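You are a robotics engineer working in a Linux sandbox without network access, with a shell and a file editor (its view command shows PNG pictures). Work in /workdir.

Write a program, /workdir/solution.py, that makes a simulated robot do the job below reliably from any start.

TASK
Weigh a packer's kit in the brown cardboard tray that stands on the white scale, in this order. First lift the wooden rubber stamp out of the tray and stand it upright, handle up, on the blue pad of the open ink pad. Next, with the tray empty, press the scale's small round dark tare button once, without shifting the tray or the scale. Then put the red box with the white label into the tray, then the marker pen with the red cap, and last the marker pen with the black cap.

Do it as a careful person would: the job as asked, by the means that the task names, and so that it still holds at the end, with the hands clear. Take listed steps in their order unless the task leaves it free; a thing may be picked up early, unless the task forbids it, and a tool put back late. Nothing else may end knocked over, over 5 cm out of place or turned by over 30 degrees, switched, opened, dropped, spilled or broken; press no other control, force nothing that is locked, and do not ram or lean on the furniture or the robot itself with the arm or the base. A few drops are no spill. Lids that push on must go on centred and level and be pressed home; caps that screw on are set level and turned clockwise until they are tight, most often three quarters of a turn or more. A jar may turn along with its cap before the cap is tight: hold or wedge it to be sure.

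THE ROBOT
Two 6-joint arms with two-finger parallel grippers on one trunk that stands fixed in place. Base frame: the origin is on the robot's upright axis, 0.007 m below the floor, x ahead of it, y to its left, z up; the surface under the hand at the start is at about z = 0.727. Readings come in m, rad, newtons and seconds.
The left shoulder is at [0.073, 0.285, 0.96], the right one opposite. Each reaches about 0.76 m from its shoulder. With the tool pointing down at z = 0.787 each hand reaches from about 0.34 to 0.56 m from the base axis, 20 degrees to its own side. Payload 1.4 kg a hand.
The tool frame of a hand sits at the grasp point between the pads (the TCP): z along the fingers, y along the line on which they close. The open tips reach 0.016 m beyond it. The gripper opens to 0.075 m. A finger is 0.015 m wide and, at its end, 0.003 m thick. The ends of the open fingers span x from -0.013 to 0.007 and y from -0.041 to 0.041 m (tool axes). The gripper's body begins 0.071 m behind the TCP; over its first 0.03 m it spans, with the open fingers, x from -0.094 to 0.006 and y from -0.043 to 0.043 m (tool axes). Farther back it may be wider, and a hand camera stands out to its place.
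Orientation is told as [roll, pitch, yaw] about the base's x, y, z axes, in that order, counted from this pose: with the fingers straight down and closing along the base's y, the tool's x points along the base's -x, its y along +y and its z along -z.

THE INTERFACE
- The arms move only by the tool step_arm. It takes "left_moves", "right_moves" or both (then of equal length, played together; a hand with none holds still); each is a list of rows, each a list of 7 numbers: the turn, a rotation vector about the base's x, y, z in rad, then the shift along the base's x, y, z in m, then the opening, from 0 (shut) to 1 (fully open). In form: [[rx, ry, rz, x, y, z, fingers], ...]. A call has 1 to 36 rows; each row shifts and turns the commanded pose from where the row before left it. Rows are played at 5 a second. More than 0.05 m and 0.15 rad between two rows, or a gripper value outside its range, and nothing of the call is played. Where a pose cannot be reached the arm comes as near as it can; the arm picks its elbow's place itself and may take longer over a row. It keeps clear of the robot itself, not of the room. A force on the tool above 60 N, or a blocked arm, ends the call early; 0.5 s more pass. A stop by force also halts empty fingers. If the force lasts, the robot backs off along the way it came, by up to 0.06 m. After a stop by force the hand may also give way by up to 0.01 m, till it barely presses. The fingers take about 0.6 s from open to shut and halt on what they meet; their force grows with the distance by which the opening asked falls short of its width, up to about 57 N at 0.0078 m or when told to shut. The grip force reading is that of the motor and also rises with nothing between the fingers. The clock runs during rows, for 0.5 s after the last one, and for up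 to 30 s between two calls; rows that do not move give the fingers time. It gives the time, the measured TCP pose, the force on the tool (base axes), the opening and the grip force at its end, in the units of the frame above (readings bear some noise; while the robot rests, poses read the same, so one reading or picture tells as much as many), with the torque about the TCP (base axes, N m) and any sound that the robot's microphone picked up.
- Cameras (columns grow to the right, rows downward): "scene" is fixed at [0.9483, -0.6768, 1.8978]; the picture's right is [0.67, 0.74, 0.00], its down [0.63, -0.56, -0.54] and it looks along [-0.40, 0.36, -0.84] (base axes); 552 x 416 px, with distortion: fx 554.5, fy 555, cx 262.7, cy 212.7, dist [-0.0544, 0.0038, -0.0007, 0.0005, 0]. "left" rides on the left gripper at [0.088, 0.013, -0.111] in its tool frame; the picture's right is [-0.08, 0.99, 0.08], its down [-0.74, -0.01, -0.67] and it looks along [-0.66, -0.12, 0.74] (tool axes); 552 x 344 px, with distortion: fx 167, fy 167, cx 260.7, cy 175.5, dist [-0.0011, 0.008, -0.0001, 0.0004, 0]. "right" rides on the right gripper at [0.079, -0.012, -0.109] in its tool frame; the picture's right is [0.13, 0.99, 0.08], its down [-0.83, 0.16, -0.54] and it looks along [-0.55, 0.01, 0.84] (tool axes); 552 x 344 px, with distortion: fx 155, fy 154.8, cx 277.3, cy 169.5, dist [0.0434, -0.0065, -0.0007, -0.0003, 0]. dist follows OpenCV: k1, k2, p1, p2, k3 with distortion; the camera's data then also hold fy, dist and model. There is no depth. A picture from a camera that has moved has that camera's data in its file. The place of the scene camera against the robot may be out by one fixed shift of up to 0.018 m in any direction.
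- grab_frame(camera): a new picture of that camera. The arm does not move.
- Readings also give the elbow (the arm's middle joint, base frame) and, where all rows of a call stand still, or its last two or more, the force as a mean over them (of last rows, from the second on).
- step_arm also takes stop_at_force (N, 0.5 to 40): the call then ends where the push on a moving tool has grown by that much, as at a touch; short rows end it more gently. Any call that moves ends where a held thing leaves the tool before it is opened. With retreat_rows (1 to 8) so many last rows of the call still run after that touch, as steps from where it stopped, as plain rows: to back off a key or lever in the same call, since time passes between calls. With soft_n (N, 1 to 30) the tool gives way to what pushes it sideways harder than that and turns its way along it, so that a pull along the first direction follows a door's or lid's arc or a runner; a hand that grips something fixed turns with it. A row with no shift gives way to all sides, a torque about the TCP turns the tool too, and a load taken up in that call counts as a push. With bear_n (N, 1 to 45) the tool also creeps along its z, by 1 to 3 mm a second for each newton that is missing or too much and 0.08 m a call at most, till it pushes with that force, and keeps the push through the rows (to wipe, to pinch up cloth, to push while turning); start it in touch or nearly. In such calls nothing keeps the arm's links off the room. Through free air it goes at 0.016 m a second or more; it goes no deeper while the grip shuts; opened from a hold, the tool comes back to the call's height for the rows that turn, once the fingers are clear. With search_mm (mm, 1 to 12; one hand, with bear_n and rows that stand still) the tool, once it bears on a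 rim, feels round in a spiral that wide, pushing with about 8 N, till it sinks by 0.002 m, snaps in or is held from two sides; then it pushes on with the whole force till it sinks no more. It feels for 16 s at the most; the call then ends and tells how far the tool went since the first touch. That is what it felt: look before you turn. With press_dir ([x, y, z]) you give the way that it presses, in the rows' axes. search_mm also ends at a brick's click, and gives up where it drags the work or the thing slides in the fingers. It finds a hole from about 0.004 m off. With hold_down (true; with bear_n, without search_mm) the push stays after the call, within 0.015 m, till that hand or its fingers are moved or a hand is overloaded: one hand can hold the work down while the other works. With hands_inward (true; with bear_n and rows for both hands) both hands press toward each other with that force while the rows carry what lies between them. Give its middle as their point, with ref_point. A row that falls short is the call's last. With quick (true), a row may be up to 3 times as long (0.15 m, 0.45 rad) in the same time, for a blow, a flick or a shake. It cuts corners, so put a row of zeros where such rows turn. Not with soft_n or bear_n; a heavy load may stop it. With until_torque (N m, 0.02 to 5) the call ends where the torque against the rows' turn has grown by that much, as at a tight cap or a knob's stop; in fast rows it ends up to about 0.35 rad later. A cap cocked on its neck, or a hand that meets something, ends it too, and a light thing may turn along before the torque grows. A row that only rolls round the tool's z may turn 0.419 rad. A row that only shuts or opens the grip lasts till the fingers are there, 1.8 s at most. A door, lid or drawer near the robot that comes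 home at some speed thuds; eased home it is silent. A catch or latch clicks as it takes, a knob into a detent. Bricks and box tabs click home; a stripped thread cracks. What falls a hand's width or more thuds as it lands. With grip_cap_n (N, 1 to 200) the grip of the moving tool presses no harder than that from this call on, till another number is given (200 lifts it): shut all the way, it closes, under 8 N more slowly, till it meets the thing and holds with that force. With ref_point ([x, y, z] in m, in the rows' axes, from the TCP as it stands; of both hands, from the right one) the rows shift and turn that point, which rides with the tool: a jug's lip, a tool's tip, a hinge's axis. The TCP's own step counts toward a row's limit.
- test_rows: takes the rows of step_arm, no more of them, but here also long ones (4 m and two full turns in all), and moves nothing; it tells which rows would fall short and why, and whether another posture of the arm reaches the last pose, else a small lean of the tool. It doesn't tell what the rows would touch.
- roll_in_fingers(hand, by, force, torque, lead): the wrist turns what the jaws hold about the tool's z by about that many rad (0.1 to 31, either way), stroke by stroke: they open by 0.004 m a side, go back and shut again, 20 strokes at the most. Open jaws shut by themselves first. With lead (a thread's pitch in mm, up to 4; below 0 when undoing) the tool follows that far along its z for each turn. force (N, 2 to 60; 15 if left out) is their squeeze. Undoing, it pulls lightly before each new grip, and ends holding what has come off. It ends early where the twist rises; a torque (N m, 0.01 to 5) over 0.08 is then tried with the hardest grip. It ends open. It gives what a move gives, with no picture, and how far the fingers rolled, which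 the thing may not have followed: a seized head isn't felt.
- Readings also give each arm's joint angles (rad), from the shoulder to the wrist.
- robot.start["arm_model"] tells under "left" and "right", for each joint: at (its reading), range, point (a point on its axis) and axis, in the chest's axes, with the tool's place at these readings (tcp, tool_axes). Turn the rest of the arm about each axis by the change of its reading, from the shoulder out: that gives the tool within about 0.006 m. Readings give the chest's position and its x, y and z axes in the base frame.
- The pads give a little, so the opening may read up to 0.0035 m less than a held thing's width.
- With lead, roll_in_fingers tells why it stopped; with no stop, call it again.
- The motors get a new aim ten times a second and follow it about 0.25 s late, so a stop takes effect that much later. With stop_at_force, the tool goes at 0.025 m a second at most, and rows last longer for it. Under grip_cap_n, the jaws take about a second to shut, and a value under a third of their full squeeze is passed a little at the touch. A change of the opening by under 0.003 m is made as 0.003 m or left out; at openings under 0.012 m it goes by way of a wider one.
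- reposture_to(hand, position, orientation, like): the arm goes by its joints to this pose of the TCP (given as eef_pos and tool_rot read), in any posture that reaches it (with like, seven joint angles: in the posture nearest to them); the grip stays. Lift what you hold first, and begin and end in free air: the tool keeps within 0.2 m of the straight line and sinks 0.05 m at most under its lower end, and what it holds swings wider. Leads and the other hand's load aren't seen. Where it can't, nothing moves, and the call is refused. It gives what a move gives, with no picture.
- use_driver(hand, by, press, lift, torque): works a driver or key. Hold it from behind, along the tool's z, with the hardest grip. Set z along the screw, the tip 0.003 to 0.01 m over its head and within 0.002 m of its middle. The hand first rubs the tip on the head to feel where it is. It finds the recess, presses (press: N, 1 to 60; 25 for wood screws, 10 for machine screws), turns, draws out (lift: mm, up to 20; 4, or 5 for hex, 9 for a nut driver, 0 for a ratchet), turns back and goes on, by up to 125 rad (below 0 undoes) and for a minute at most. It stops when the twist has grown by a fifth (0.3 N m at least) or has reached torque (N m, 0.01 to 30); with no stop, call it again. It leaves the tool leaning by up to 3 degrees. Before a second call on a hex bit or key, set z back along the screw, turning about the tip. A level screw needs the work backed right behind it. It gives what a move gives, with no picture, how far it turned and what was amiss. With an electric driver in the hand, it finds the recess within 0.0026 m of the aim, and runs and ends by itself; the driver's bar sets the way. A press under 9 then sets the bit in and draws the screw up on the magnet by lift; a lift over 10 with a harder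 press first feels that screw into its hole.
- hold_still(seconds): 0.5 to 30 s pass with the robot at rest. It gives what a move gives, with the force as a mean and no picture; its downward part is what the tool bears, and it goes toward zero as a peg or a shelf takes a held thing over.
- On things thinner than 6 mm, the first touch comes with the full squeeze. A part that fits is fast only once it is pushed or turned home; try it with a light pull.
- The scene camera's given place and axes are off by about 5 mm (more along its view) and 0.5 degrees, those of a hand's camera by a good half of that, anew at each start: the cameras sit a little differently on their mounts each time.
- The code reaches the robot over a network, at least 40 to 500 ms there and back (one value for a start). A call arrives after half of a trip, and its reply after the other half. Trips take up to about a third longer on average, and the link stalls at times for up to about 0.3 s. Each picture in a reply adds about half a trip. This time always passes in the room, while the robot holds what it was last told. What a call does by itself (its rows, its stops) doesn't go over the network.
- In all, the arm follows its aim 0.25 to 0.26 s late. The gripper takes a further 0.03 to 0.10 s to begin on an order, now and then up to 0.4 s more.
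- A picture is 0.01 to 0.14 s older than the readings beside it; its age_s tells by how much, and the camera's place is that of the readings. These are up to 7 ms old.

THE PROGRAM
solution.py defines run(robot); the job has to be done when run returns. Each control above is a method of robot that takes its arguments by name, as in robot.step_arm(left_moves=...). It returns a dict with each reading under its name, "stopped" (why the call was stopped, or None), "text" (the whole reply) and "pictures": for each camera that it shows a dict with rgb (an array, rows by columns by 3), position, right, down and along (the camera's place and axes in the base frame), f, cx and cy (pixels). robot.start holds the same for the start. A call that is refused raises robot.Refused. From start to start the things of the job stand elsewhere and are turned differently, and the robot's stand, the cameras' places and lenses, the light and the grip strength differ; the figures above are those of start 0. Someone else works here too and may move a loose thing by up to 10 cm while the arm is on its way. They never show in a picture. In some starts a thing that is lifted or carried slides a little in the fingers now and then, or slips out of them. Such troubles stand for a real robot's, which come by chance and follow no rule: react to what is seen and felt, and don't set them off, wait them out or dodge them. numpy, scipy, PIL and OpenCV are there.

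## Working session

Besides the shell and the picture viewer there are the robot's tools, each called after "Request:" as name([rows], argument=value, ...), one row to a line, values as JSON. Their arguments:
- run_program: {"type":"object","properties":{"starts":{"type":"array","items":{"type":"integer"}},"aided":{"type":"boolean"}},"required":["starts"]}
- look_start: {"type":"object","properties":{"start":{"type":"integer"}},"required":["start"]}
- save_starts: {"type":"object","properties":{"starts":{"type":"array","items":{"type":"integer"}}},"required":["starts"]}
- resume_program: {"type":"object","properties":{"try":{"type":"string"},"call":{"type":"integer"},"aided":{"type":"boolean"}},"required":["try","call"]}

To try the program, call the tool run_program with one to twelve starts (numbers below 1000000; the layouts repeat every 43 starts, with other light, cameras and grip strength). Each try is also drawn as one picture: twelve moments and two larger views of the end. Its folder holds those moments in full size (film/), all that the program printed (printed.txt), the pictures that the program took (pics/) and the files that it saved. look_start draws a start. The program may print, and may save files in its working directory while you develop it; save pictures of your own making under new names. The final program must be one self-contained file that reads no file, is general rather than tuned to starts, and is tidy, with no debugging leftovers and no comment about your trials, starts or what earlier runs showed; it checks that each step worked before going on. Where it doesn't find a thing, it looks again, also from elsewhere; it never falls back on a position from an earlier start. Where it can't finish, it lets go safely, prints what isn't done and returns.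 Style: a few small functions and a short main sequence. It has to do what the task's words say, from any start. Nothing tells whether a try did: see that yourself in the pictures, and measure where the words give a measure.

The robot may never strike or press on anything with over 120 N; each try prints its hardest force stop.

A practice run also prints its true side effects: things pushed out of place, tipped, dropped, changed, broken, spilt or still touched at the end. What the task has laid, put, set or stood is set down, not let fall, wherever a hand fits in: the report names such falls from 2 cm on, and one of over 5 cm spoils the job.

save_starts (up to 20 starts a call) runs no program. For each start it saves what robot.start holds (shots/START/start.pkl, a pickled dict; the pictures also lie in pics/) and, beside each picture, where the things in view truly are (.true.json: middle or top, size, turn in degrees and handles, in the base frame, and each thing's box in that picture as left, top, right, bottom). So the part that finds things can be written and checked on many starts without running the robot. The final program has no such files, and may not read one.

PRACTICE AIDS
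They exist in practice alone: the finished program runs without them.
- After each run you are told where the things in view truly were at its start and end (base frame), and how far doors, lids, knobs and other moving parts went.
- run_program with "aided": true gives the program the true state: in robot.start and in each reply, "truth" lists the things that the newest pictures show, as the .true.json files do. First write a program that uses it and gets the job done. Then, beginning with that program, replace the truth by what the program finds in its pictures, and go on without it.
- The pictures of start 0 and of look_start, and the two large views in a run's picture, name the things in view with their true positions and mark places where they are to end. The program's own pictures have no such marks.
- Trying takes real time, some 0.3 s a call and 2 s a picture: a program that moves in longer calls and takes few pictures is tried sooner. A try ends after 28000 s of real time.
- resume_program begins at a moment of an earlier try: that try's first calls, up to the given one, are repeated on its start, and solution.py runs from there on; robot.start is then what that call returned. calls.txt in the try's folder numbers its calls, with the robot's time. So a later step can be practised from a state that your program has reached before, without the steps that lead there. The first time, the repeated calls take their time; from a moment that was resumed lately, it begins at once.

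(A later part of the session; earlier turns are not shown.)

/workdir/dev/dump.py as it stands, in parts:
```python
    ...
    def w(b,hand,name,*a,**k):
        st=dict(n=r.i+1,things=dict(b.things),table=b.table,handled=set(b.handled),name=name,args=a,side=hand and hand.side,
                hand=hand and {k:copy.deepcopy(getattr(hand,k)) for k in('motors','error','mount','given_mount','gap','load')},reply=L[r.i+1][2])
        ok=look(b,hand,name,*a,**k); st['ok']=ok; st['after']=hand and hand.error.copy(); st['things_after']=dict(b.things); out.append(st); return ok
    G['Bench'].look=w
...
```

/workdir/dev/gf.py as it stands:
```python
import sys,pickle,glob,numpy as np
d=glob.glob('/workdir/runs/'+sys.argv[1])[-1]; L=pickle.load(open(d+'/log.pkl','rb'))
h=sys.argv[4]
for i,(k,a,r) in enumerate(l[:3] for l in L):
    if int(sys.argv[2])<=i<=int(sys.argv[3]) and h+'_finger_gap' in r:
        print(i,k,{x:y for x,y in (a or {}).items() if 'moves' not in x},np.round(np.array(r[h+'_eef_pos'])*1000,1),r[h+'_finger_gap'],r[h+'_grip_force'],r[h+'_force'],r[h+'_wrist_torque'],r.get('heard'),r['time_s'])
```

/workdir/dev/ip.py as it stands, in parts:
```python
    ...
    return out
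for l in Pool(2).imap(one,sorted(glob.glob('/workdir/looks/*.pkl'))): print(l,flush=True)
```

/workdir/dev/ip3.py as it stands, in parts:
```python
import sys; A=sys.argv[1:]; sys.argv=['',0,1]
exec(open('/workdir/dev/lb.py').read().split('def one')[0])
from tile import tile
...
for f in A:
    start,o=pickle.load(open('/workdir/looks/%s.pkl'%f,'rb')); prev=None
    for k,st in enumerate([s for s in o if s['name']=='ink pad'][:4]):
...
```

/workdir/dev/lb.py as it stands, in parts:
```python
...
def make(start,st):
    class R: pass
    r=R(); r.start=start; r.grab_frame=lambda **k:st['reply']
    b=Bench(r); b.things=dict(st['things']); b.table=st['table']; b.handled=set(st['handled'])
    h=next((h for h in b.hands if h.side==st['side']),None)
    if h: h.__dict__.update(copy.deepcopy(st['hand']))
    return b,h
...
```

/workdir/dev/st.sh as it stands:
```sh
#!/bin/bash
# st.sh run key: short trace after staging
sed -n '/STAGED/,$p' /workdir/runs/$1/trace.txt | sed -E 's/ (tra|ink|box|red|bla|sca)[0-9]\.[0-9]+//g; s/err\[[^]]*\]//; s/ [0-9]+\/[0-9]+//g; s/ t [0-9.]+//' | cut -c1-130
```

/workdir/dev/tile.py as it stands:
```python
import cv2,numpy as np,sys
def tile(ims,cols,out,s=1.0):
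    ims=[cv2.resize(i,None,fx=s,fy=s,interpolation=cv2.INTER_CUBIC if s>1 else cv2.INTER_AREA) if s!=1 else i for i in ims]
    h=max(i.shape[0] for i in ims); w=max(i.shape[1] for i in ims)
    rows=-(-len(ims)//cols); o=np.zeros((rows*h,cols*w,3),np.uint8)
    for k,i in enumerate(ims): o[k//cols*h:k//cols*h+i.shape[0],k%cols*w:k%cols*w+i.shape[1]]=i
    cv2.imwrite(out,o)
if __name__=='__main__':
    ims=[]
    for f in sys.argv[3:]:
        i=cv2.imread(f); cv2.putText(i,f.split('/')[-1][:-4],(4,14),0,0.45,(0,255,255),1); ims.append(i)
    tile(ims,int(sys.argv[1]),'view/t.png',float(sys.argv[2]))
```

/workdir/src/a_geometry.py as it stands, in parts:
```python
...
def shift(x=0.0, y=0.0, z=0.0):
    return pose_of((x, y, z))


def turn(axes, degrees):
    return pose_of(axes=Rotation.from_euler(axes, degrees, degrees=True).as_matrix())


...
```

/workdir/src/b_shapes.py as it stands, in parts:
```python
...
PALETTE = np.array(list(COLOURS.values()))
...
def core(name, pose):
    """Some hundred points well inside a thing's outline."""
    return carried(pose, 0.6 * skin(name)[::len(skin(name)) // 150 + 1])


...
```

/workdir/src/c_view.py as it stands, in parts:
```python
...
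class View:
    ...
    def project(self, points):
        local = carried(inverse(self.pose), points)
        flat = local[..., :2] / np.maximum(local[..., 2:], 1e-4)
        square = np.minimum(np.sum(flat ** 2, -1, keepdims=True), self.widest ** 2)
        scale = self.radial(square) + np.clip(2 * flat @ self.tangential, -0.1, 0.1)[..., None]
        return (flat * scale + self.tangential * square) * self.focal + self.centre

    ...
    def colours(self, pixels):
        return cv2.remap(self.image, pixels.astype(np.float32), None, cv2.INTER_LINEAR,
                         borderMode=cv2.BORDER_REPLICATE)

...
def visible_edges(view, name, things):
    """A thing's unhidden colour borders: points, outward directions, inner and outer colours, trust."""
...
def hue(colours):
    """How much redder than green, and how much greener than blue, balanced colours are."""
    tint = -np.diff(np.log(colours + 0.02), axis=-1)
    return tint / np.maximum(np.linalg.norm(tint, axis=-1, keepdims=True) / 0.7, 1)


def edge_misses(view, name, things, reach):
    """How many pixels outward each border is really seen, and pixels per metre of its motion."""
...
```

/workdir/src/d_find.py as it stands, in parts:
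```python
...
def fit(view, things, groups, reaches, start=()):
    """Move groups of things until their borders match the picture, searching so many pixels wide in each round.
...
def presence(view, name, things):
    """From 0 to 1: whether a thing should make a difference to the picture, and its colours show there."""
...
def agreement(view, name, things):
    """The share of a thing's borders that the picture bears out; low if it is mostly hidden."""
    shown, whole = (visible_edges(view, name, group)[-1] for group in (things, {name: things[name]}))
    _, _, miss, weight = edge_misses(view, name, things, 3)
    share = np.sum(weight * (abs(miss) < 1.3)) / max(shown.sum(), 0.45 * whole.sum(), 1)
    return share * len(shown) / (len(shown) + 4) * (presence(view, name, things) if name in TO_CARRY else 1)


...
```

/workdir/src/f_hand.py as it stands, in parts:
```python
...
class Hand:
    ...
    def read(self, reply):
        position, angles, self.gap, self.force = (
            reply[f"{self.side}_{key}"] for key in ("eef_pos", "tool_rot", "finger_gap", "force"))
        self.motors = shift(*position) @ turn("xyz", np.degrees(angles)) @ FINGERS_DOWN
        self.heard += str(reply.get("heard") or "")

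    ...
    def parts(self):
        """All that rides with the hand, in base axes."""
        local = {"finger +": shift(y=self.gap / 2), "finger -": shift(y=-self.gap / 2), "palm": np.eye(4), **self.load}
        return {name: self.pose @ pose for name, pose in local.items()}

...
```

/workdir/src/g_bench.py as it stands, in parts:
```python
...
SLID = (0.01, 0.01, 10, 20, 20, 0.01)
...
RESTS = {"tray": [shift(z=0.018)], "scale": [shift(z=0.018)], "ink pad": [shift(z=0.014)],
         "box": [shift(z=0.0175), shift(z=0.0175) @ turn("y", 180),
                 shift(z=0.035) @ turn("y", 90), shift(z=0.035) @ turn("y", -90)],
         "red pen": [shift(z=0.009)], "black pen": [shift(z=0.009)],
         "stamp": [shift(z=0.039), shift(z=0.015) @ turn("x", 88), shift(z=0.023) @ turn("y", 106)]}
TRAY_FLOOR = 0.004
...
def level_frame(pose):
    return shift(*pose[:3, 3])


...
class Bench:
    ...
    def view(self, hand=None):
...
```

Request:
run_program(starts=[2,8,10,12,13,30])

```text
start 2: the program ran to its end; ended at 307 s after 114 calls; force stops 0; side effects: stamp tipped; picture: runs/033_start2/film.png
truly, at the start (base frame, m): rubber stamp middle [0.34, 0.005, 0.779], turned 101.0 degrees; ink pad top [0.285, 0.239, 0.732], turned 90.0 degrees; packing scale tare button middle [0.24, -0.07, 0.737], slid to -0.0 (shut 0.0, open 0.002); sealed box of zip bags middle [0.326, -0.212, 0.736], turned -92.0 degrees; packing tray middle [0.34, 0.005, 0.761], turned 101.0 degrees; marker pen middle [0.645, -0.18, 0.727], turned -100.0 degrees; marker pen middle [0.438, 0.267, 0.727], turned -138.0 degrees; packing scale middle [0.315, 0.0, 0.727], turned -79.0 degrees; ink pad middle [0.249, 0.239, 0.726], turned 90.0 degrees
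truly, at the end (base frame, m): rubber stamp middle [0.415, -0.102, 0.734], turned -136.0 degrees; ink pad top [0.285, 0.239, 0.732], turned 90.0 degrees; packing scale tare button middle [0.24, -0.07, 0.737], slid to -0.0 (shut 0.0, open 0.002); sealed box of zip bags middle [0.326, -0.212, 0.736], turned -92.0 degrees; packing tray middle [0.34, 0.005, 0.761], turned 101.0 degrees; marker pen middle [0.645, -0.18, 0.727], turned -100.0 degrees; marker pen middle [0.438, 0.267, 0.727], turned -138.0 degrees; ink pad middle [0.249, 0.239, 0.726], turned 90.0 degrees; wooden bench dog middle [0.673, -0.537, 0.741], turned 96.0 degrees
truly, parts that move: packing scale tare button slides from 0 (shut) to 2 (open) mm: -0 at the start, -0 to -0 on the way, -0 at the end
STAGE mode 1
STAGED (441 -147 773|-150 0 0)
Another go is needed: the hand's camera does not show the stamp.
Another go is needed: stopped in row 5 (right hand): the held thing left the tool; the commanded pose is now the measured one.
Another go is needed: no hand could take the stamp where it lay.
Another go is needed: no hand could take the stamp where it lay.
Another go is needed: no hand could take the stamp where it lay.
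Another go is needed: no hand could take the stamp where it lay.
Another go is needed: no hand could take the stamp where it lay.
Giving up: the stamp has not got to the ink pad
Not done: stand the stamp on the ink pad; press the tare button; put the box into the tray; put the red pen into the tray; put the black pen into the tray; check the result
calls 114 robot time 306.8 cpu 115

start 8: the program ran to its end; ended at 294 s after 122 calls; force stops 0; side effects: stamp tipped; picture: runs/033_start8/film.png
truly, at the start (base frame, m): rubber stamp middle [0.438, 0.05, 0.786], turned 85.0 degrees; ink pad top [0.383, 0.232, 0.739], turned -96.0 degrees; packing scale tare button middle [0.322, 0.004, 0.744], slid to -0.0 (shut 0.0, open 0.002); sealed box of zip bags middle [0.481, -0.216, 0.743], turned -98.0 degrees; packing tray middle [0.438, 0.05, 0.768], turned 85.0 degrees; marker pen middle [0.588, -0.136, 0.734], turned 80.0 degrees; marker pen middle [0.664, 0.171, 0.734], turned -6.0 degrees; ink pad middle [0.419, 0.228, 0.733], turned -96.0 degrees; packing scale middle [0.412, 0.052, 0.734], turned -95.0 degrees
truly, at the end (base frame, m): rubber stamp middle [0.455, -0.096, 0.741], turned -117.0 degrees; ink pad top [0.383, 0.232, 0.739], turned -96.0 degrees; packing scale tare button middle [0.322, 0.004, 0.744], slid to -0.0 (shut 0.0, open 0.002); sealed box of zip bags middle [0.481, -0.216, 0.743], turned -98.0 degrees; packing tray middle [0.438, 0.057, 0.768], turned 86.0 degrees; marker pen middle [0.588, -0.136, 0.734], turned 80.0 degrees; marker pen middle [0.664, 0.171, 0.734], turned -6.0 degrees; ink pad middle [0.419, 0.228, 0.733], turned -96.0 degrees; wooden bench dog middle [0.646, -0.581, 0.748], turned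 90.0 degrees
truly, parts that move: packing scale tare button slides from 0 (shut) to 2 (open) mm: -0 at the start, -0 to -0 on the way, -0 at the end
STAGE mode 1
STAGED (470 -109 780|-150 0 0)
Another go is needed: the stamp cannot be set down as it is held.
Another go is needed: no hand could take the stamp where it lay.
Another go is needed: no hand could take the stamp where it lay.
Another go is needed: no hand could take the stamp where it lay.
Another go is needed: no hand could take the stamp where it lay.
Another go is needed: no hand could take the stamp where it lay.
Another go is needed: no hand could take the stamp where it lay.
Giving up: the stamp has not got to the ink pad
Not done: stand the stamp on the ink pad; press the tare button; put the box into the tray; put the red pen into the tray; put the black pen into the tray; check the result
calls 122 robot time 293.4 cpu 92

start 10: the program ran to its end; ended at 323 s after 118 calls; force stops 0; side effects: none; picture: runs/033_start10/film.png
truly, at the start (base frame, m): rubber stamp middle [0.521, 0.093, 0.785], turned 75.0 degrees; ink pad top [0.485, 0.282, 0.738], turned 64.0 degrees; packing scale tare button middle [0.398, 0.069, 0.743], slid to -0.0 (shut 0.0, open 0.002); sealed box of zip bags middle [0.423, -0.231, 0.742], turned -40.0 degrees; packing tray middle [0.521, 0.093, 0.767], turned 75.0 degrees; marker pen middle [0.589, -0.112, 0.733], turned -179.0 degrees; marker pen middle [0.68, 0.173, 0.733], turned -111.0 degrees; ink pad middle [0.453, 0.298, 0.732], turned 64.0 degrees; packing scale middle [0.496, 0.1, 0.733], turned -105.0 degrees
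truly, at the end (base frame, m): rubber stamp middle [0.489, 0.283, 0.777], turned 65.0 degrees; ink pad top [0.485, 0.282, 0.738], turned 64.0 degrees; packing scale tare button middle [0.398, 0.069, 0.743], slid to -0.0 (shut 0.0, open 0.002); sealed box of zip bags middle [0.423, -0.231, 0.742], turned -40.0 degrees; packing tray middle [0.521, 0.093, 0.767], turned 75.0 degrees; marker pen middle [0.589, -0.112, 0.733], turned -179.0 degrees; marker pen middle [0.68, 0.173, 0.733], turned -111.0 degrees; ink pad middle [0.453, 0.298, 0.732], turned 64.0 degrees; wooden bench dog middle [0.624, -0.483, 0.747], turned 89.0 degrees
truly, parts that move: packing scale tare button slides from 0 (shut) to 2 (open) mm: -0 at the start, -0 to -0 on the way, -0 at the end
STAGE mode 1
STAGED (470 -62 774|-59 0 0)
Giving up: end of staging
Not done: stand the stamp on the ink pad; press the tare button; put the box into the tray; put the red pen into the tray; put the black pen into the tray; check the result
calls 118 robot time 322.8 cpu 100

start 12: the program ran to its end; ended at 320 s after 106 calls; force stops 0; side effects: none; picture: runs/033_start12/film.png
truly, at the start (base frame, m): rubber stamp middle [0.539, -0.07, 0.787], turned 74.0 degrees; ink pad top [0.431, 0.156, 0.74], turned -80.0 degrees; packing scale tare button middle [0.416, -0.091, 0.745], slid to -0.0 (shut 0.0, open 0.002); sealed box of zip bags middle [0.394, -0.347, 0.744], turned 167.0 degrees; packing tray middle [0.539, -0.07, 0.769], turned 74.0 degrees; marker pen middle [0.621, -0.259, 0.735], turned -176.0 degrees; marker pen middle [0.662, 0.055, 0.735], turned -21.0 degrees; ink pad middle [0.467, 0.163, 0.734], turned -80.0 degrees; packing scale middle [0.514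, -0.063, 0.735], turned -106.0 degrees
truly, at the end (base frame, m): rubber stamp middle [0.431, 0.157, 0.779], turned 97.0 degrees; ink pad top [0.432, 0.157, 0.74], turned -80.0 degrees; packing scale tare button middle [0.416, -0.091, 0.745], slid to -0.0 (shut 0.0, open 0.002); sealed box of zip bags middle [0.394, -0.347, 0.744], turned 167.0 degrees; packing tray middle [0.539, -0.07, 0.769], turned 74.0 degrees; marker pen middle [0.621, -0.259, 0.735], turned -176.0 degrees; marker pen middle [0.662, 0.055, 0.735], turned -21.0 degrees; ink pad middle [0.467, 0.163, 0.734], turned -80.0 degrees; wooden bench dog middle [0.611, -0.633, 0.749], turned 86.0 degrees
truly, parts that move: packing scale tare button slides from 0 (shut) to 2 (open) mm: -0 at the start, -0 to -0 on the way, -0 at the end
STAGE mode 1
STAGED (397 -179 758|60 0 0)
Another go is needed: the hand's camera does not show the stamp.
Another go is needed: the hand's camera does not show the stamp.
Giving up: end of staging
Not done: stand the stamp on the ink pad; press the tare button; put the box into the tray; put the red pen into the tray; put the black pen into the tray; check the result
calls 106 robot time 320.2 cpu 146

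start 13: the program ran to its end; ended at 200 s after 91 calls; force stops 0; side effects: stamp tipped; picture: runs/033_start13/film.png
truly, at the start (base frame, m): rubber stamp middle [0.449, -0.129, 0.775], turned 87.0 degrees; ink pad top [0.383, 0.052, 0.728], turned -26.0 degrees; packing scale tare button middle [0.334, -0.177, 0.734], slid to -0.0 (shut 0.0, open 0.002); sealed box of zip bags middle [0.339, -0.324, 0.732], turned -69.0 degrees; packing tray middle [0.449, -0.129, 0.757], turned 87.0 degrees; marker pen middle [0.658, -0.205, 0.724], turned 166.0 degrees; marker pen middle [0.692, 0.147, 0.724], turned -107.0 degrees; ink pad middle [0.399, 0.085, 0.722], turned -26.0 degrees; packing scale middle [0.423, -0.127, 0.723], turned -93.0 degrees
truly, at the end (base frame, m): rubber stamp middle [0.457, -0.146, 0.752], turned 21.0 degrees; ink pad top [0.383, 0.052, 0.728], turned -26.0 degrees; packing scale tare button middle [0.334, -0.177, 0.734], slid to -0.0 (shut 0.0, open 0.002); sealed box of zip bags middle [0.339, -0.324, 0.732], turned -69.0 degrees; packing tray middle [0.449, -0.129, 0.757], turned 87.0 degrees; marker pen middle [0.658, -0.205, 0.724], turned 166.0 degrees; marker pen middle [0.692, 0.147, 0.724], turned -107.0 degrees; packing scale middle [0.423, -0.127, 0.723], turned -93.0 degrees; wooden bench dog middle [0.629, -0.584, 0.737], turned 88.0 degrees
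truly, parts that move: packing scale tare button slides from 0 (shut) to 2 (open) mm: -0 at the start, -0 to -0 on the way, -0 at the end
STAGE mode 0
STAGED (447 -135 779|17 0 0)
Another go is needed: no hand could take the stamp where it lay.
Another go is needed: no hand could take the stamp where it lay.
Another go is needed: no hand could take the stamp where it lay.
Another go is needed: no hand could take the stamp where it lay.
Another go is needed: no hand could take the stamp where it lay.
Another go is needed: no hand could take the stamp where it lay.
Another go is needed: no hand could take the stamp where it lay.
Giving up: the stamp has not got to the ink pad
Not done: stand the stamp on the ink pad; press the tare button; put the box into the tray; put the red pen into the tray; put the black pen into the tray; check the result
calls 91 robot time 199.5 cpu 60

start 30: the program ran to its end; ended at 257 s after 97 calls; force stops 0; side effects: stamp tipped; picture: runs/033_start30/film.png
truly, at the start (base frame, m): rubber stamp middle [0.539, 0.014, 0.78], turned 97.0 degrees; ink pad top [0.41, 0.25, 0.733], turned -137.0 degrees; packing scale tare button middle [0.434, -0.053, 0.738], slid to -0.0 (shut 0.0, open 0.002); sealed box of zip bags middle [0.483, -0.26, 0.737], turned -110.0 degrees; packing tray middle [0.539, 0.014, 0.762], turned 97.0 degrees; marker pen middle [0.776, -0.242, 0.728], turned -150.0 degrees; marker pen middle [0.697, 0.196, 0.728], turned -73.0 degrees; ink pad middle [0.435, 0.224, 0.727], turned -137.0 degrees; packing scale middle [0.513, 0.011, 0.728], turned -83.0 degrees
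truly, at the end (base frame, m): rubber stamp middle [0.518, 0.017, 0.757], turned 97.0 degrees; ink pad top [0.41, 0.25, 0.733], turned -137.0 degrees; packing scale tare button middle [0.434, -0.053, 0.738], slid to -0.0 (shut 0.0, open 0.002); sealed box of zip bags middle [0.483, -0.26, 0.737], turned -110.0 degrees; packing tray middle [0.538, 0.014, 0.762], turned 97.0 degrees; marker pen middle [0.776, -0.242, 0.728], turned -150.0 degrees; marker pen middle [0.697, 0.196, 0.728], turned -73.0 degrees; ink pad middle [0.435, 0.224, 0.727], turned -137.0 degrees
truly, parts that move: packing scale tare button slides from 0 (shut) to 2 (open) mm: -0 at the start, -0 to -0 on the way, -0 at the end
STAGE mode 0
STAGED (548 7 785|-82 0 0)
Another go is needed: no hand could take the stamp where it lay.
Another go is needed: no hand could take the stamp where it lay.
Another go is needed: no hand could take the stamp where it lay.
Another go is needed: no hand could take the stamp where it lay.
Another go is needed: no hand could take the stamp where it lay.
Another go is needed: no hand could take the stamp where it lay.
Another go is needed: no hand could take the stamp where it lay.
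Giving up: the stamp has not got to the ink pad
Not done: stand the stamp on the ink pad; press the tare button; put the box into the tray; put the red pen into the tray; put the black pen into the tray; check the result
calls 97 robot time 257.2 cpu 88
```

```bash
cd /workdir; export OMP_NUM_THREADS=1 OPENBLAS_NUM_THREADS=1; for s in 2 8 12; do dev/st.sh 033_start$s | grep -v -E "Another|None$|fingers 0.07" | head -24; echo; done; cd dev; (python dump.py 033_start2 033_start13 >/dev/null &); python dump.py 033_start8 033_start30
```

```text
STAGED (441 -147 773|-150 0 0)
32 look left stamp True sta0.61 (424 -127 749|-134 0 88) 
32 PLAN stamp ('right', '(0 5 25|-90 -70 -180)', array([ 32.,   1., -17., -78.]))
37 look right stamp True sta0.82 (424 -126 749|-134 0 88) 
40 look right stamp False sta0.38 (424 -126 749|-134 0 88) 
43   fingers 0.063 0.0 F [-0.7, -2.2, 1.0]
47 look right stamp True sta0.81 (425 -126 749|-134 0 88) 
48 look right stamp True sta0.79 (424 -126 749|-134 0 88) 
48 PLAN stamp ('right', '(0 5 24|90 -90 0)', array([ 24.,  -2.,   2., -70.]))
52 look right stamp True sta0.79 (424 -126 749|-134 -0 88) 
55 look right stamp True sta0.66 (424 -125 749|-133 0 88) 
58   crept [-0.2 0.3 -0.1 -1.7 -0.0 1.1] F [4.4, 2.0, 1.8]
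62   fingers 0.0302 23.9 F [-2.3, -0.8, 3.0]
   ! 63 {'stopped': 'stopped in row 5 (right hand): the held thing left the tool; the commanded pose is now the measured one'}
66   fingers 0.0149 0.0 F [-0.6, -1.2, 0.5]
71 look right stamp True sta0.78 (420 -123 743|-137 0 90) 
74   fingers 0.0301 0.1 F [0.6, -0.4, -1.7]
78 look right stamp True sta0.86 (421 -121 742|-137 -0 90) 
81   fingers 0.045 0.0 F [1.8, 0.0, -1.8]
85 look right stamp True sta0.87 (420 -121 744|-137 -1 90) 
88   fingers 0.0599 0.0 F [0.5, -0.7, -3.0]
92 look right stamp True sta0.87 (421 -120 743|-136 -0 90) 
99 look right stamp True sta0.86 (420 -120 745|-137 0 90) 
106 look right stamp True sta0.89 (421 -120 742|-137 -1 90) 

STAGED (470 -109 780|-150 0 0)
29 look left stamp True sta0.50 (450 -89 756|-146 0 88) 
29 PLAN stamp ('right', '(1 5 24|-105 -80 -180)', array([ 27.,  12.,  -7., -87.]))
34 look right stamp True sta0.80 (450 -91 756|-146 0 88) 
37 look right stamp True sta0.69 (451 -93 756|-146 0 88) 
40   crept [0.1 -0.1 -0.2 0.4 0.5 0.5] F [-3.1, -2.0, 1.9]
45   fingers 0.0306 23.5 F [-3.7, -0.9, 5.5]
49 look right tray True sta0.60 (431 60 759|86 -0 0)  (-24 -1 11|-90 12 -101)
51 look right tray True sta0.62 (432 61 759|86 -0 0)  (-24 -1 10|-90 12 -101)
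55 look right tray True sta0.65 (432 60 759|86 -0 0)  (-24 -1 10|-89 11 -100)
57 look right tray True sta0.59 (432 60 759|86 -0 0)  (-24 -1 11|-90 12 -101)
62   crept [-0.1 0.2 -0.0 -1.0 0.4 1.1] F [3.4, 1.4, -2.2]
66   fingers 0.0546 0.0 F [-1.6, 0.0, 1.5]
70 look right stamp True sta0.71 (451 -95 756|-116 -0 88) 
73   fingers 0.0694 0.1 F [0.7, 0.3, -1.0]
77 look right stamp True sta0.74 (450 -94 756|-116 0 88) 
84 look right stamp True sta0.79 (450 -94 756|-117 0 88) 
91 look right stamp True sta0.81 (449 -94 756|-116 -0 88) 
98 look right stamp True sta0.86 (450 -94 756|-116 -0 88) 
105 look right stamp True sta0.86 (449 -94 756|-117 -0 88) 
112 look right stamp False sta0.35 (449 -94 756|-117 -0 88) 
114 look right stamp True sta0.58 (448 -90 756|-116 -0 88) 
Giving up: the stamp has not got to the ink pad
Not done: stand the stamp on the ink pad; press the tare button; put the box into the tray; put the red pen into the tray; put the

STAGED (397 -179 758|60 0 0)
34 look right stamp False sta0.39 (397 -179 758|60 0 0) 
38 look right stamp True sta0.45 (421 -194 734|60 0 88) 
38 PLAN stamp ('right', '(-1 5 25|105 70 180)', array([  1.,  -8.,  22., -26.]))
40 look right stamp True sta0.46 (421 -195 734|60 -0 88) 
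43 look right stamp False sta0.41 (421 -195 734|60 -0 88) 
50 look right stamp False sta0.44 (420 -195 734|60 -0 88) 
52 look right stamp False sta0.40 (420 -195 734|60 -0 88) 
55 look right stamp True sta0.84 (420 -195 734|60 -0 88) 
55 PLAN stamp ('right', '(-1 5 25|105 70 180)', array([  2., -10.,  21., -26.]))
57 look right stamp False sta0.36 (420 -195 734|60 -0 88) 
64 look right stamp True sta0.49 (421 -194 734|60 -0 88) 
65 look right stamp True sta0.51 (421 -194 734|60 -0 88) 
65 PLAN stamp ('right', '(-1 4 26|105 60 180)', array([  0., -19.,  26., -21.]))
67 look right stamp True sta0.49 (421 -195 734|60 -0 88) 
70 look right stamp True sta0.51 (421 -194 734|60 -0 88) 
73   crept [0.0 0.0 0.2 -0.8 -0.0 0.2] F [8.3, -0.6, 0.1]
77   fingers 0.0306 21.9 F [-6.2, 1.0, 4.2]
81 look right ink pad True sta0.64 (418 167 733|-79 0 0)  (23 0 25|98 -12 -123)
83 look right ink pad True sta0.62 (419 166 733|-79 0 0)  (23 0 25|98 -12 -122)
86 look right ink pad True sta0.63 (420 165 733|-79 -0 0)  (22 0 25|98 -12 -122)
88 look right ink pad True sta0.53 (419 164 733|-79 -0 0)  (23 1 25|97 -10 -123)
90   crept [0.1 0.1 0.2 -0.1 1.0 1.4] F [-4.0, -6.5, 0.7]
94   fingers 0.0546 0.0 F [-1.9, -4.2, 1.5]

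/workdir/runs/033_start8 19
/workdir/runs/033_start30 14
```

```bash
cd /workdir; export OMP_NUM_THREADS=1 OPENBLAS_NUM_THREADS=1; python dev/gf.py 033_start2 56 64 right; (python dev/replay.py 033_start2 40 55 > /dev/null; cp view/t.png view/a.png); python dev/replay.py 033_start12 43 57 >/dev/null; python -c "
import cv2,numpy as np
cv2.imwrite('view/t.png',np.vstack([cv2.imread('view/a.png')[:380],cv2.imread('view/t.png')[:380]]))"
```

```text
56 step_arm {} [407.4 -94.3 749.4] 0.0481 0.0 [-1.2, 0.7, 0.6] [-0.05, 0.03, -0.09] None 190.6
57 step_arm {} [405.1 -93.8 738.9] 0.0481 0.0 [-4.4, -2.1, 1.6] [-0.03, 0.02, -0.04] None 191.8
58 step_arm {} [409.1 -93.3 734.6] 0.0479 0.1 [4.4, 2.0, 1.8] [0.03, -0.04, 0.0] None 193.0
59 step_arm {} [408.9 -93.1 734.4] 0.0479 0.0 [0.4, 1.0, 2.3] [0.01, -0.07, -0.09] None 194.2
60 step_arm {} [408.8 -93.  734.3] 0.0479 0.1 [-1.1, -0.8, 3.2] [0.0, -0.08, -0.04] None 195.4
61 step_arm {'grip_cap_n': 25} [409.6 -92.6 734.1] 0.0302 24.2 [-3.1, -1.3, 2.8] [-0.07, -0.03, -0.01] None 198.0
62 hold_still {'seconds': 0.5} [409.6 -92.6 734.1] 0.0302 23.9 [-2.3, -0.8, 3.0] [-0.08, -0.09, -0.02] None 199.3
63 step_arm {} [409.3 -92.2 767.8] 0.0 0.0 [-0.3, 0.1, 0.2] [-0.02, -0.02, 0.02] None 202.3
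64 hold_still {'seconds': 0.5} [409.4 -92.2 767.9] 0.0 0.1 [-0.4, 0.5, 0.3] [0.03, -0.03, -0.01] None 203.6
```

View /workdir/view/t.png

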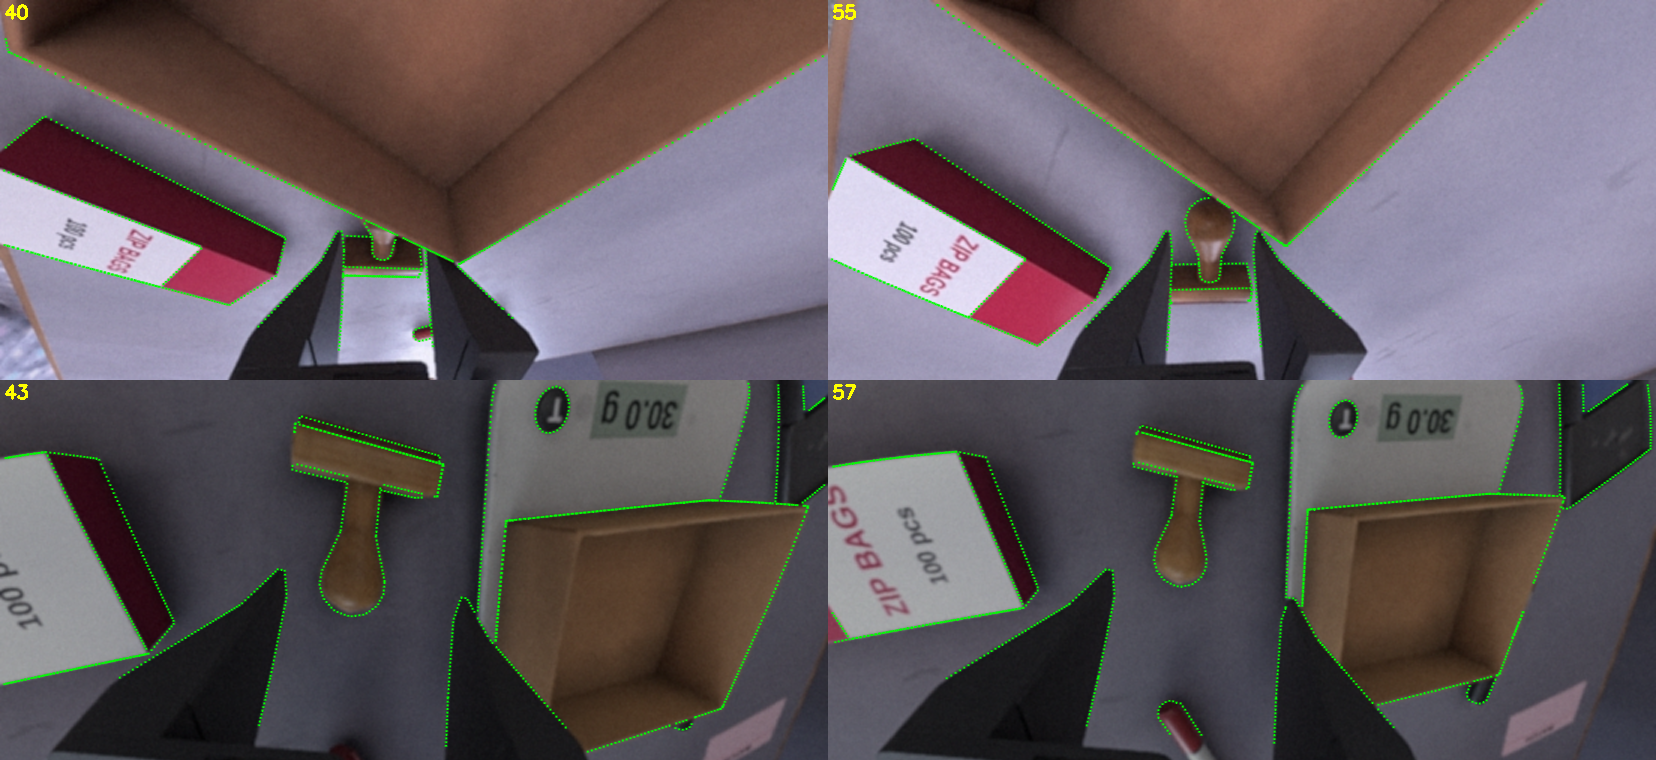

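```bash
cd /workdir/dev; export OMP_NUM_THREADS=1 OPENBLAS_NUM_THREADS=1; python dump.py 033_start12 & python dump.py 032_start8; wait; cat > s2.py <<'E'
import sys; A=sys.argv[1:]; sys.argv=['',0,1]
exec(open('/workdir/dev/lb.py').read().split('def one')[0])
np.set_printoptions(suppress=True,precision=2,linewidth=200)
for a in A:
  for f in sorted(glob.glob('/workdir/looks/%s.pkl'%a.split(':')[0])):
    start,o=pickle.load(open(f,'rb'))
    for st in o:
        if st['name']!='stamp' or not st['side'] or (':' in a and str(st['n']) not in a.split(':')[1].split(',')): continue
        b,h=make(start,st); b.things=st['things_after']; h.error=st['after']; v=b.view(h)[0]; T={**b.things,**h.parts()}
        T=fit(v,T,[(['stamp'],level_frame(T['stamp']),SLID)],(3,2,2))[0]
        P=core('stamp',T['stamp']); c=v.colours(v.project(P)[None])[0]; p,g,m,w=edge_misses(v,'stamp',T,3); tr=visible_edges(v,'stamp',T)[-1]
        ag=agreement(v,'stamp',T)
        if ag<.66 or ':' in a: print(f[-15:-4],st['n'],'agree %.2f pres %.2f'%(ag,presence(v,'stamp',T)),'col',np.median(c,0),'hue',np.median(hue(c),0),{float(t):'%d w%.2f in%.2f'%((tr==t).sum(),(w/tr)[tr==t].mean(),(abs(m)<1.3)[tr==t].mean()) for t in np.unique(tr)})
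print(hue(PALETTE[5:8]))
E
python s2.py 033_start12:43,57,55 032_start8:151,155 '0[23][09]_*'
```

```text
/workdir/runs/033_start12 22
/workdir/runs/032_start8 39
033_start12 43 agree 0.40 pres 1.00 col [1.04 0.77 0.45] hue [0.29 0.53] {0.1: '122 w0.21 in0.51', 0.2: '26 w0.87 in0.69', 0.4: '56 w0.90 in0.62', 0.5: '78 w0.36 in0.91'}
033_start12 55 agree 0.84 pres 1.00 col [1.16 0.87 0.54] hue [0.27 0.49] {0.1: '17 w0.68 in0.71', 0.2: '10 w0.94 in1.00', 0.4: '22 w1.00 in0.95', 0.5: '12 w0.87 in0.92'}
033_start12 57 agree 0.37 pres 1.00 col [1.13 0.83 0.49] hue [0.29 0.52] {0.1: '93 w0.18 in0.60', 0.2: '22 w0.86 in0.73', 0.4: '46 w0.92 in0.67', 0.5: '60 w0.25 in0.73'}
/032_start8 151 agree 0.56 pres 1.00 col [0.72 0.5  0.35] hue [0.36 0.35] {0.1: '20 w0.92 in0.95', 0.15: '59 w0.61 in0.41', 0.3: '41 w0.73 in0.61', 0.5: '52 w0.78 in0.85'}
/032_start8 155 agree 0.42 pres 1.00 col [0.66 0.45 0.32] hue [0.36 0.34] {0.1: '28 w0.82 in0.75', 0.15: '62 w0.48 in0.52', 0.3: '44 w0.58 in0.70', 0.5: '54 w0.67 in0.56'}
/029_start1 37 agree 0.58 pres 1.00 col [0.88 0.64 0.36] hue [0.3  0.52] {0.1: '8 w0.76 in0.50', 0.15: '43 w0.95 in1.00', 0.3: '27 w0.57 in0.85', 0.5: '41 w0.52 in0.90'}
029_start14 36 agree 0.55 pres 1.00 col [0.89 0.7  0.42] hue [0.24 0.47] {0.1: '9 w0.84 in0.33', 0.15: '37 w0.97 in1.00', 0.3: '29 w0.83 in0.76', 0.5: '35 w0.41 in0.97'}
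029_start17 39 agree 0.50 pres 1.00 col [0.72 0.53 0.36] hue [0.29 0.41] {0.1: '23 w0.91 in0.87', 0.15: '55 w0.69 in0.73', 0.3: '43 w0.73 in0.56', 0.5: '47 w0.50 in0.98'}
029_start18 37 agree 0.64 pres 1.00 col [0.82 0.65 0.4 ] hue [0.22 0.47] {0.1: '22 w0.35 in0.45', 0.15: '70 w0.76 in0.60', 0.3: '47 w0.53 in0.81', 0.5: '66 w0.83 in1.00'}
029_start21 35 agree 0.59 pres 1.00 col [0.9  0.69 0.47] hue [0.25 0.38] {0.1: '19 w0.52 in0.42', 0.15: '53 w0.85 in0.70', 0.3: '47 w0.78 in0.85', 0.5: '48 w0.56 in0.94'}
029_start22 9 agree 0.65 pres 1.00 col [0.64 0.46 0.3 ] hue [0.32 0.4 ] {0.1: '30 w0.58 in0.53', 0.15: '70 w0.78 in0.50', 0.3: '55 w0.71 in0.58', 0.5: '62 w0.90 in0.94'}
029_start22 38 agree 0.60 pres 1.00 col [0.69 0.52 0.36] hue [0.27 0.34] {0.1: '26 w0.35 in0.54', 0.15: '58 w0.59 in0.93', 0.3: '49 w0.72 in0.84', 0.5: '51 w0.67 in0.90'}
/029_start4 34 agree 0.48 pres 1.00 col [1.17 0.96 0.61] hue [0.2  0.45] {0.1: '18 w0.40 in0.00', 0.15: '56 w0.87 in0.64', 0.3: '40 w0.91 in0.82', 0.5: '50 w0.36 in0.90'}
/029_start7 36 agree 0.62 pres 1.00 col [0.96 0.72 0.39] hue [0.28 0.56] {0.1: '11 w0.68 in0.27', 0.15: '26 w0.95 in1.00', 0.3: '29 w0.76 in0.83', 0.5: '26 w0.53 in0.92'}
030_start24 38 agree 0.57 pres 1.00 col [0.72 0.56 0.36] hue [0.24 0.43] {0.1: '9 w0.93 in0.11', 0.15: '25 w0.95 in1.00', 0.3: '21 w0.68 in0.90', 0.5: '22 w0.50 in1.00'}
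030_start27 9 agree 0.66 pres 1.00 col [0.55 0.38 0.22] hue [0.36 0.49] {0.1: '37 w0.66 in0.51', 0.15: '43 w0.92 in0.79', 0.3: '47 w0.77 in0.45', 0.5: '62 w0.93 in0.87'}
030_start29 17 agree 0.57 pres 1.00 col [0.72 0.55 0.34] hue [0.26 0.46] {0.1: '9 w0.57 in0.22', 0.15: '32 w0.79 in0.69', 0.3: '35 w0.85 in0.46', 0.5: '28 w0.89 in0.82'}
030_start32 36 agree 0.53 pres 1.00 col [0.94 0.73 0.44] hue [0.24 0.48] {0.1: '9 w0.82 in0.44', 0.15: '32 w0.96 in1.00', 0.3: '27 w0.65 in0.85', 0.5: '30 w0.44 in0.90'}
030_start37 38 agree 0.53 pres 1.00 col [0.83 0.6  0.37] hue [0.32 0.47] {0.1: '8 w0.95 in0.12', 0.15: '39 w0.95 in1.00', 0.3: '29 w0.74 in0.72', 0.5: '37 w0.42 in1.00'}
030_start39 6 agree 0.64 pres 1.00 col [0.64 0.49 0.29] hue [0.27 0.5 ] {0.1: '12 w0.80 in0.67', 0.15: '27 w0.80 in0.63', 0.3: '36 w0.68 in0.64', 0.5: '25 w0.87 in0.96'}
030_start39 9 agree 0.59 pres 1.00 col [0.59 0.44 0.26] hue [0.28 0.5 ] {0.1: '18 w0.73 in0.72', 0.15: '51 w0.68 in0.41', 0.3: '46 w0.57 in0.67', 0.5: '44 w0.83 in0.86'}
030_start39 36 agree 0.60 pres 1.00 col [0.78 0.6  0.35] hue [0.25 0.49] {0.1: '14 w0.60 in0.64', 0.15: '30 w0.89 in0.93', 0.3: '38 w0.69 in0.74', 0.5: '28 w0.59 in0.89'}
030_start40 36 agree 0.66 pres 1.00 col [0.93 0.72 0.46] hue [0.24 0.44] {0.1: '21 w0.69 in0.52', 0.15: '45 w0.81 in0.67', 0.3: '40 w0.87 in0.85', 0.5: '38 w0.66 in0.97'}
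030_start41 35 agree 0.58 pres 1.00 col [0.96 0.73 0.36] hue [0.26 0.65] {0.1: '9 w0.79 in0.33', 0.15: '48 w0.94 in1.00', 0.3: '30 w0.58 in0.90', 0.5: '45 w0.53 in0.67'}
[[0.25 0.42]
 [0.25 0.49]
 [0.32 0.48]]sol:1241: UserWarning: Gimbal lock detected. Setting third angle to zero since it is not possible to uniquely determine all angles.
```

```bash
cd /workdir/dev; export OMP_NUM_THREADS=1 OPENBLAS_NUM_THREADS=1; cat > s3.py <<'E'
import sys; sys.argv=['',0,1]
exec(open('/workdir/dev/lb.py').read().split('def one')[0])
np.set_printoptions(suppress=True,precision=2,linewidth=200)
def scores(v,T):
    _,_,inner,outer,shown=visible_edges(v,'stamp',T); whole=visible_edges(v,'stamp',{'stamp':T['stamp']})[-1]
    _,_,m,w=edge_misses(v,'stamp',T,3)
    if not len(w): return [0]*4
    k=len(shown)/(len(shown)+4)*presence(v,'stamp',T)*shown.sum()/max(shown.sum(),.45*whole.sum(),1); ok=w/shown*(abs(m)<1.3)
    own=(outer[:,None]==PALETTE[6:8]).all(-1).any(1); dh=np.linalg.norm(hue(inner)-hue(outer),axis=1)
    return [k*np.average(ok,weights=x+1e-9) for x in (shown,shown*~own,shown*(.1+dh),shown**0*~own)]
def one(f):
    start,o=pickle.load(open(f,'rb')); R=[]; rng=np.random.default_rng(0)
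    for st in o:
        if st['name']!='stamp' or not st['side'] or not(st['ok'] or (f[-15:-4],st['n']) in (('033_start12',43),('033_start12',57),('/032_start8',155))): continue
        b,h=make(start,st); b.things=st['things_after']; h.error=st['after']; v=b.view(h)[0]; T={**b.things,**h.parts()}
        intray=np.linalg.norm((T['stamp']-T['tray'])[:2,3])<.06; F=lambda T:fit(v,T,[(['stamp'],level_frame(T['stamp']),SLID)],(10,6,4,3,2,2))[0]
        R.append([0,intray,*scores(v,F(T))])
        for _ in range(2):
            W=F({**T,'stamp':T['tray']@shift(*rng.uniform(-.04,.04,2),TRAY_FLOOR)@turn('z',rng.random()*360)@RESTS['stamp'][rng.integers(2)]})
            if np.linalg.norm((W['stamp']-T['stamp'])[:3,3])>.012: R.append([1,1,*scores(v,W)])
    return R
R=np.array(sum(Pool(2).map(one,sorted(glob.glob('/workdir/looks/*.pkl'))),[]))
for w,t in ((0,1),(0,0),(1,1)):
    X=R[(R[:,0]==w)&(R[:,1]==t),2:]; print('wrong' if w else 'right','tray' if t else 'out',len(X)); print(np.percentile(X,(50,80,90,97,100) if w else (0,3,10,25,50),axis=0).T)
E
python s3.py
```

```text
right tray 76
[[0.52 0.58 0.66 0.69 0.74]
 [0.5  0.56 0.63 0.69 0.75]
 [0.46 0.56 0.64 0.68 0.73]
 [0.46 0.51 0.56 0.61 0.69]]
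right out 75
[[0.36 0.43 0.5  0.57 0.71]
 [0.41 0.43 0.51 0.64 0.75]
 [0.41 0.46 0.52 0.63 0.74]
 [0.32 0.35 0.47 0.58 0.74]]
wrong tray 286
[[0.14 0.22 0.26 0.35 0.43]
 [0.16 0.24 0.3  0.36 0.47]
 [0.14 0.22 0.26 0.34 0.43]
 [0.15 0.23 0.28 0.36 0.43]]
```

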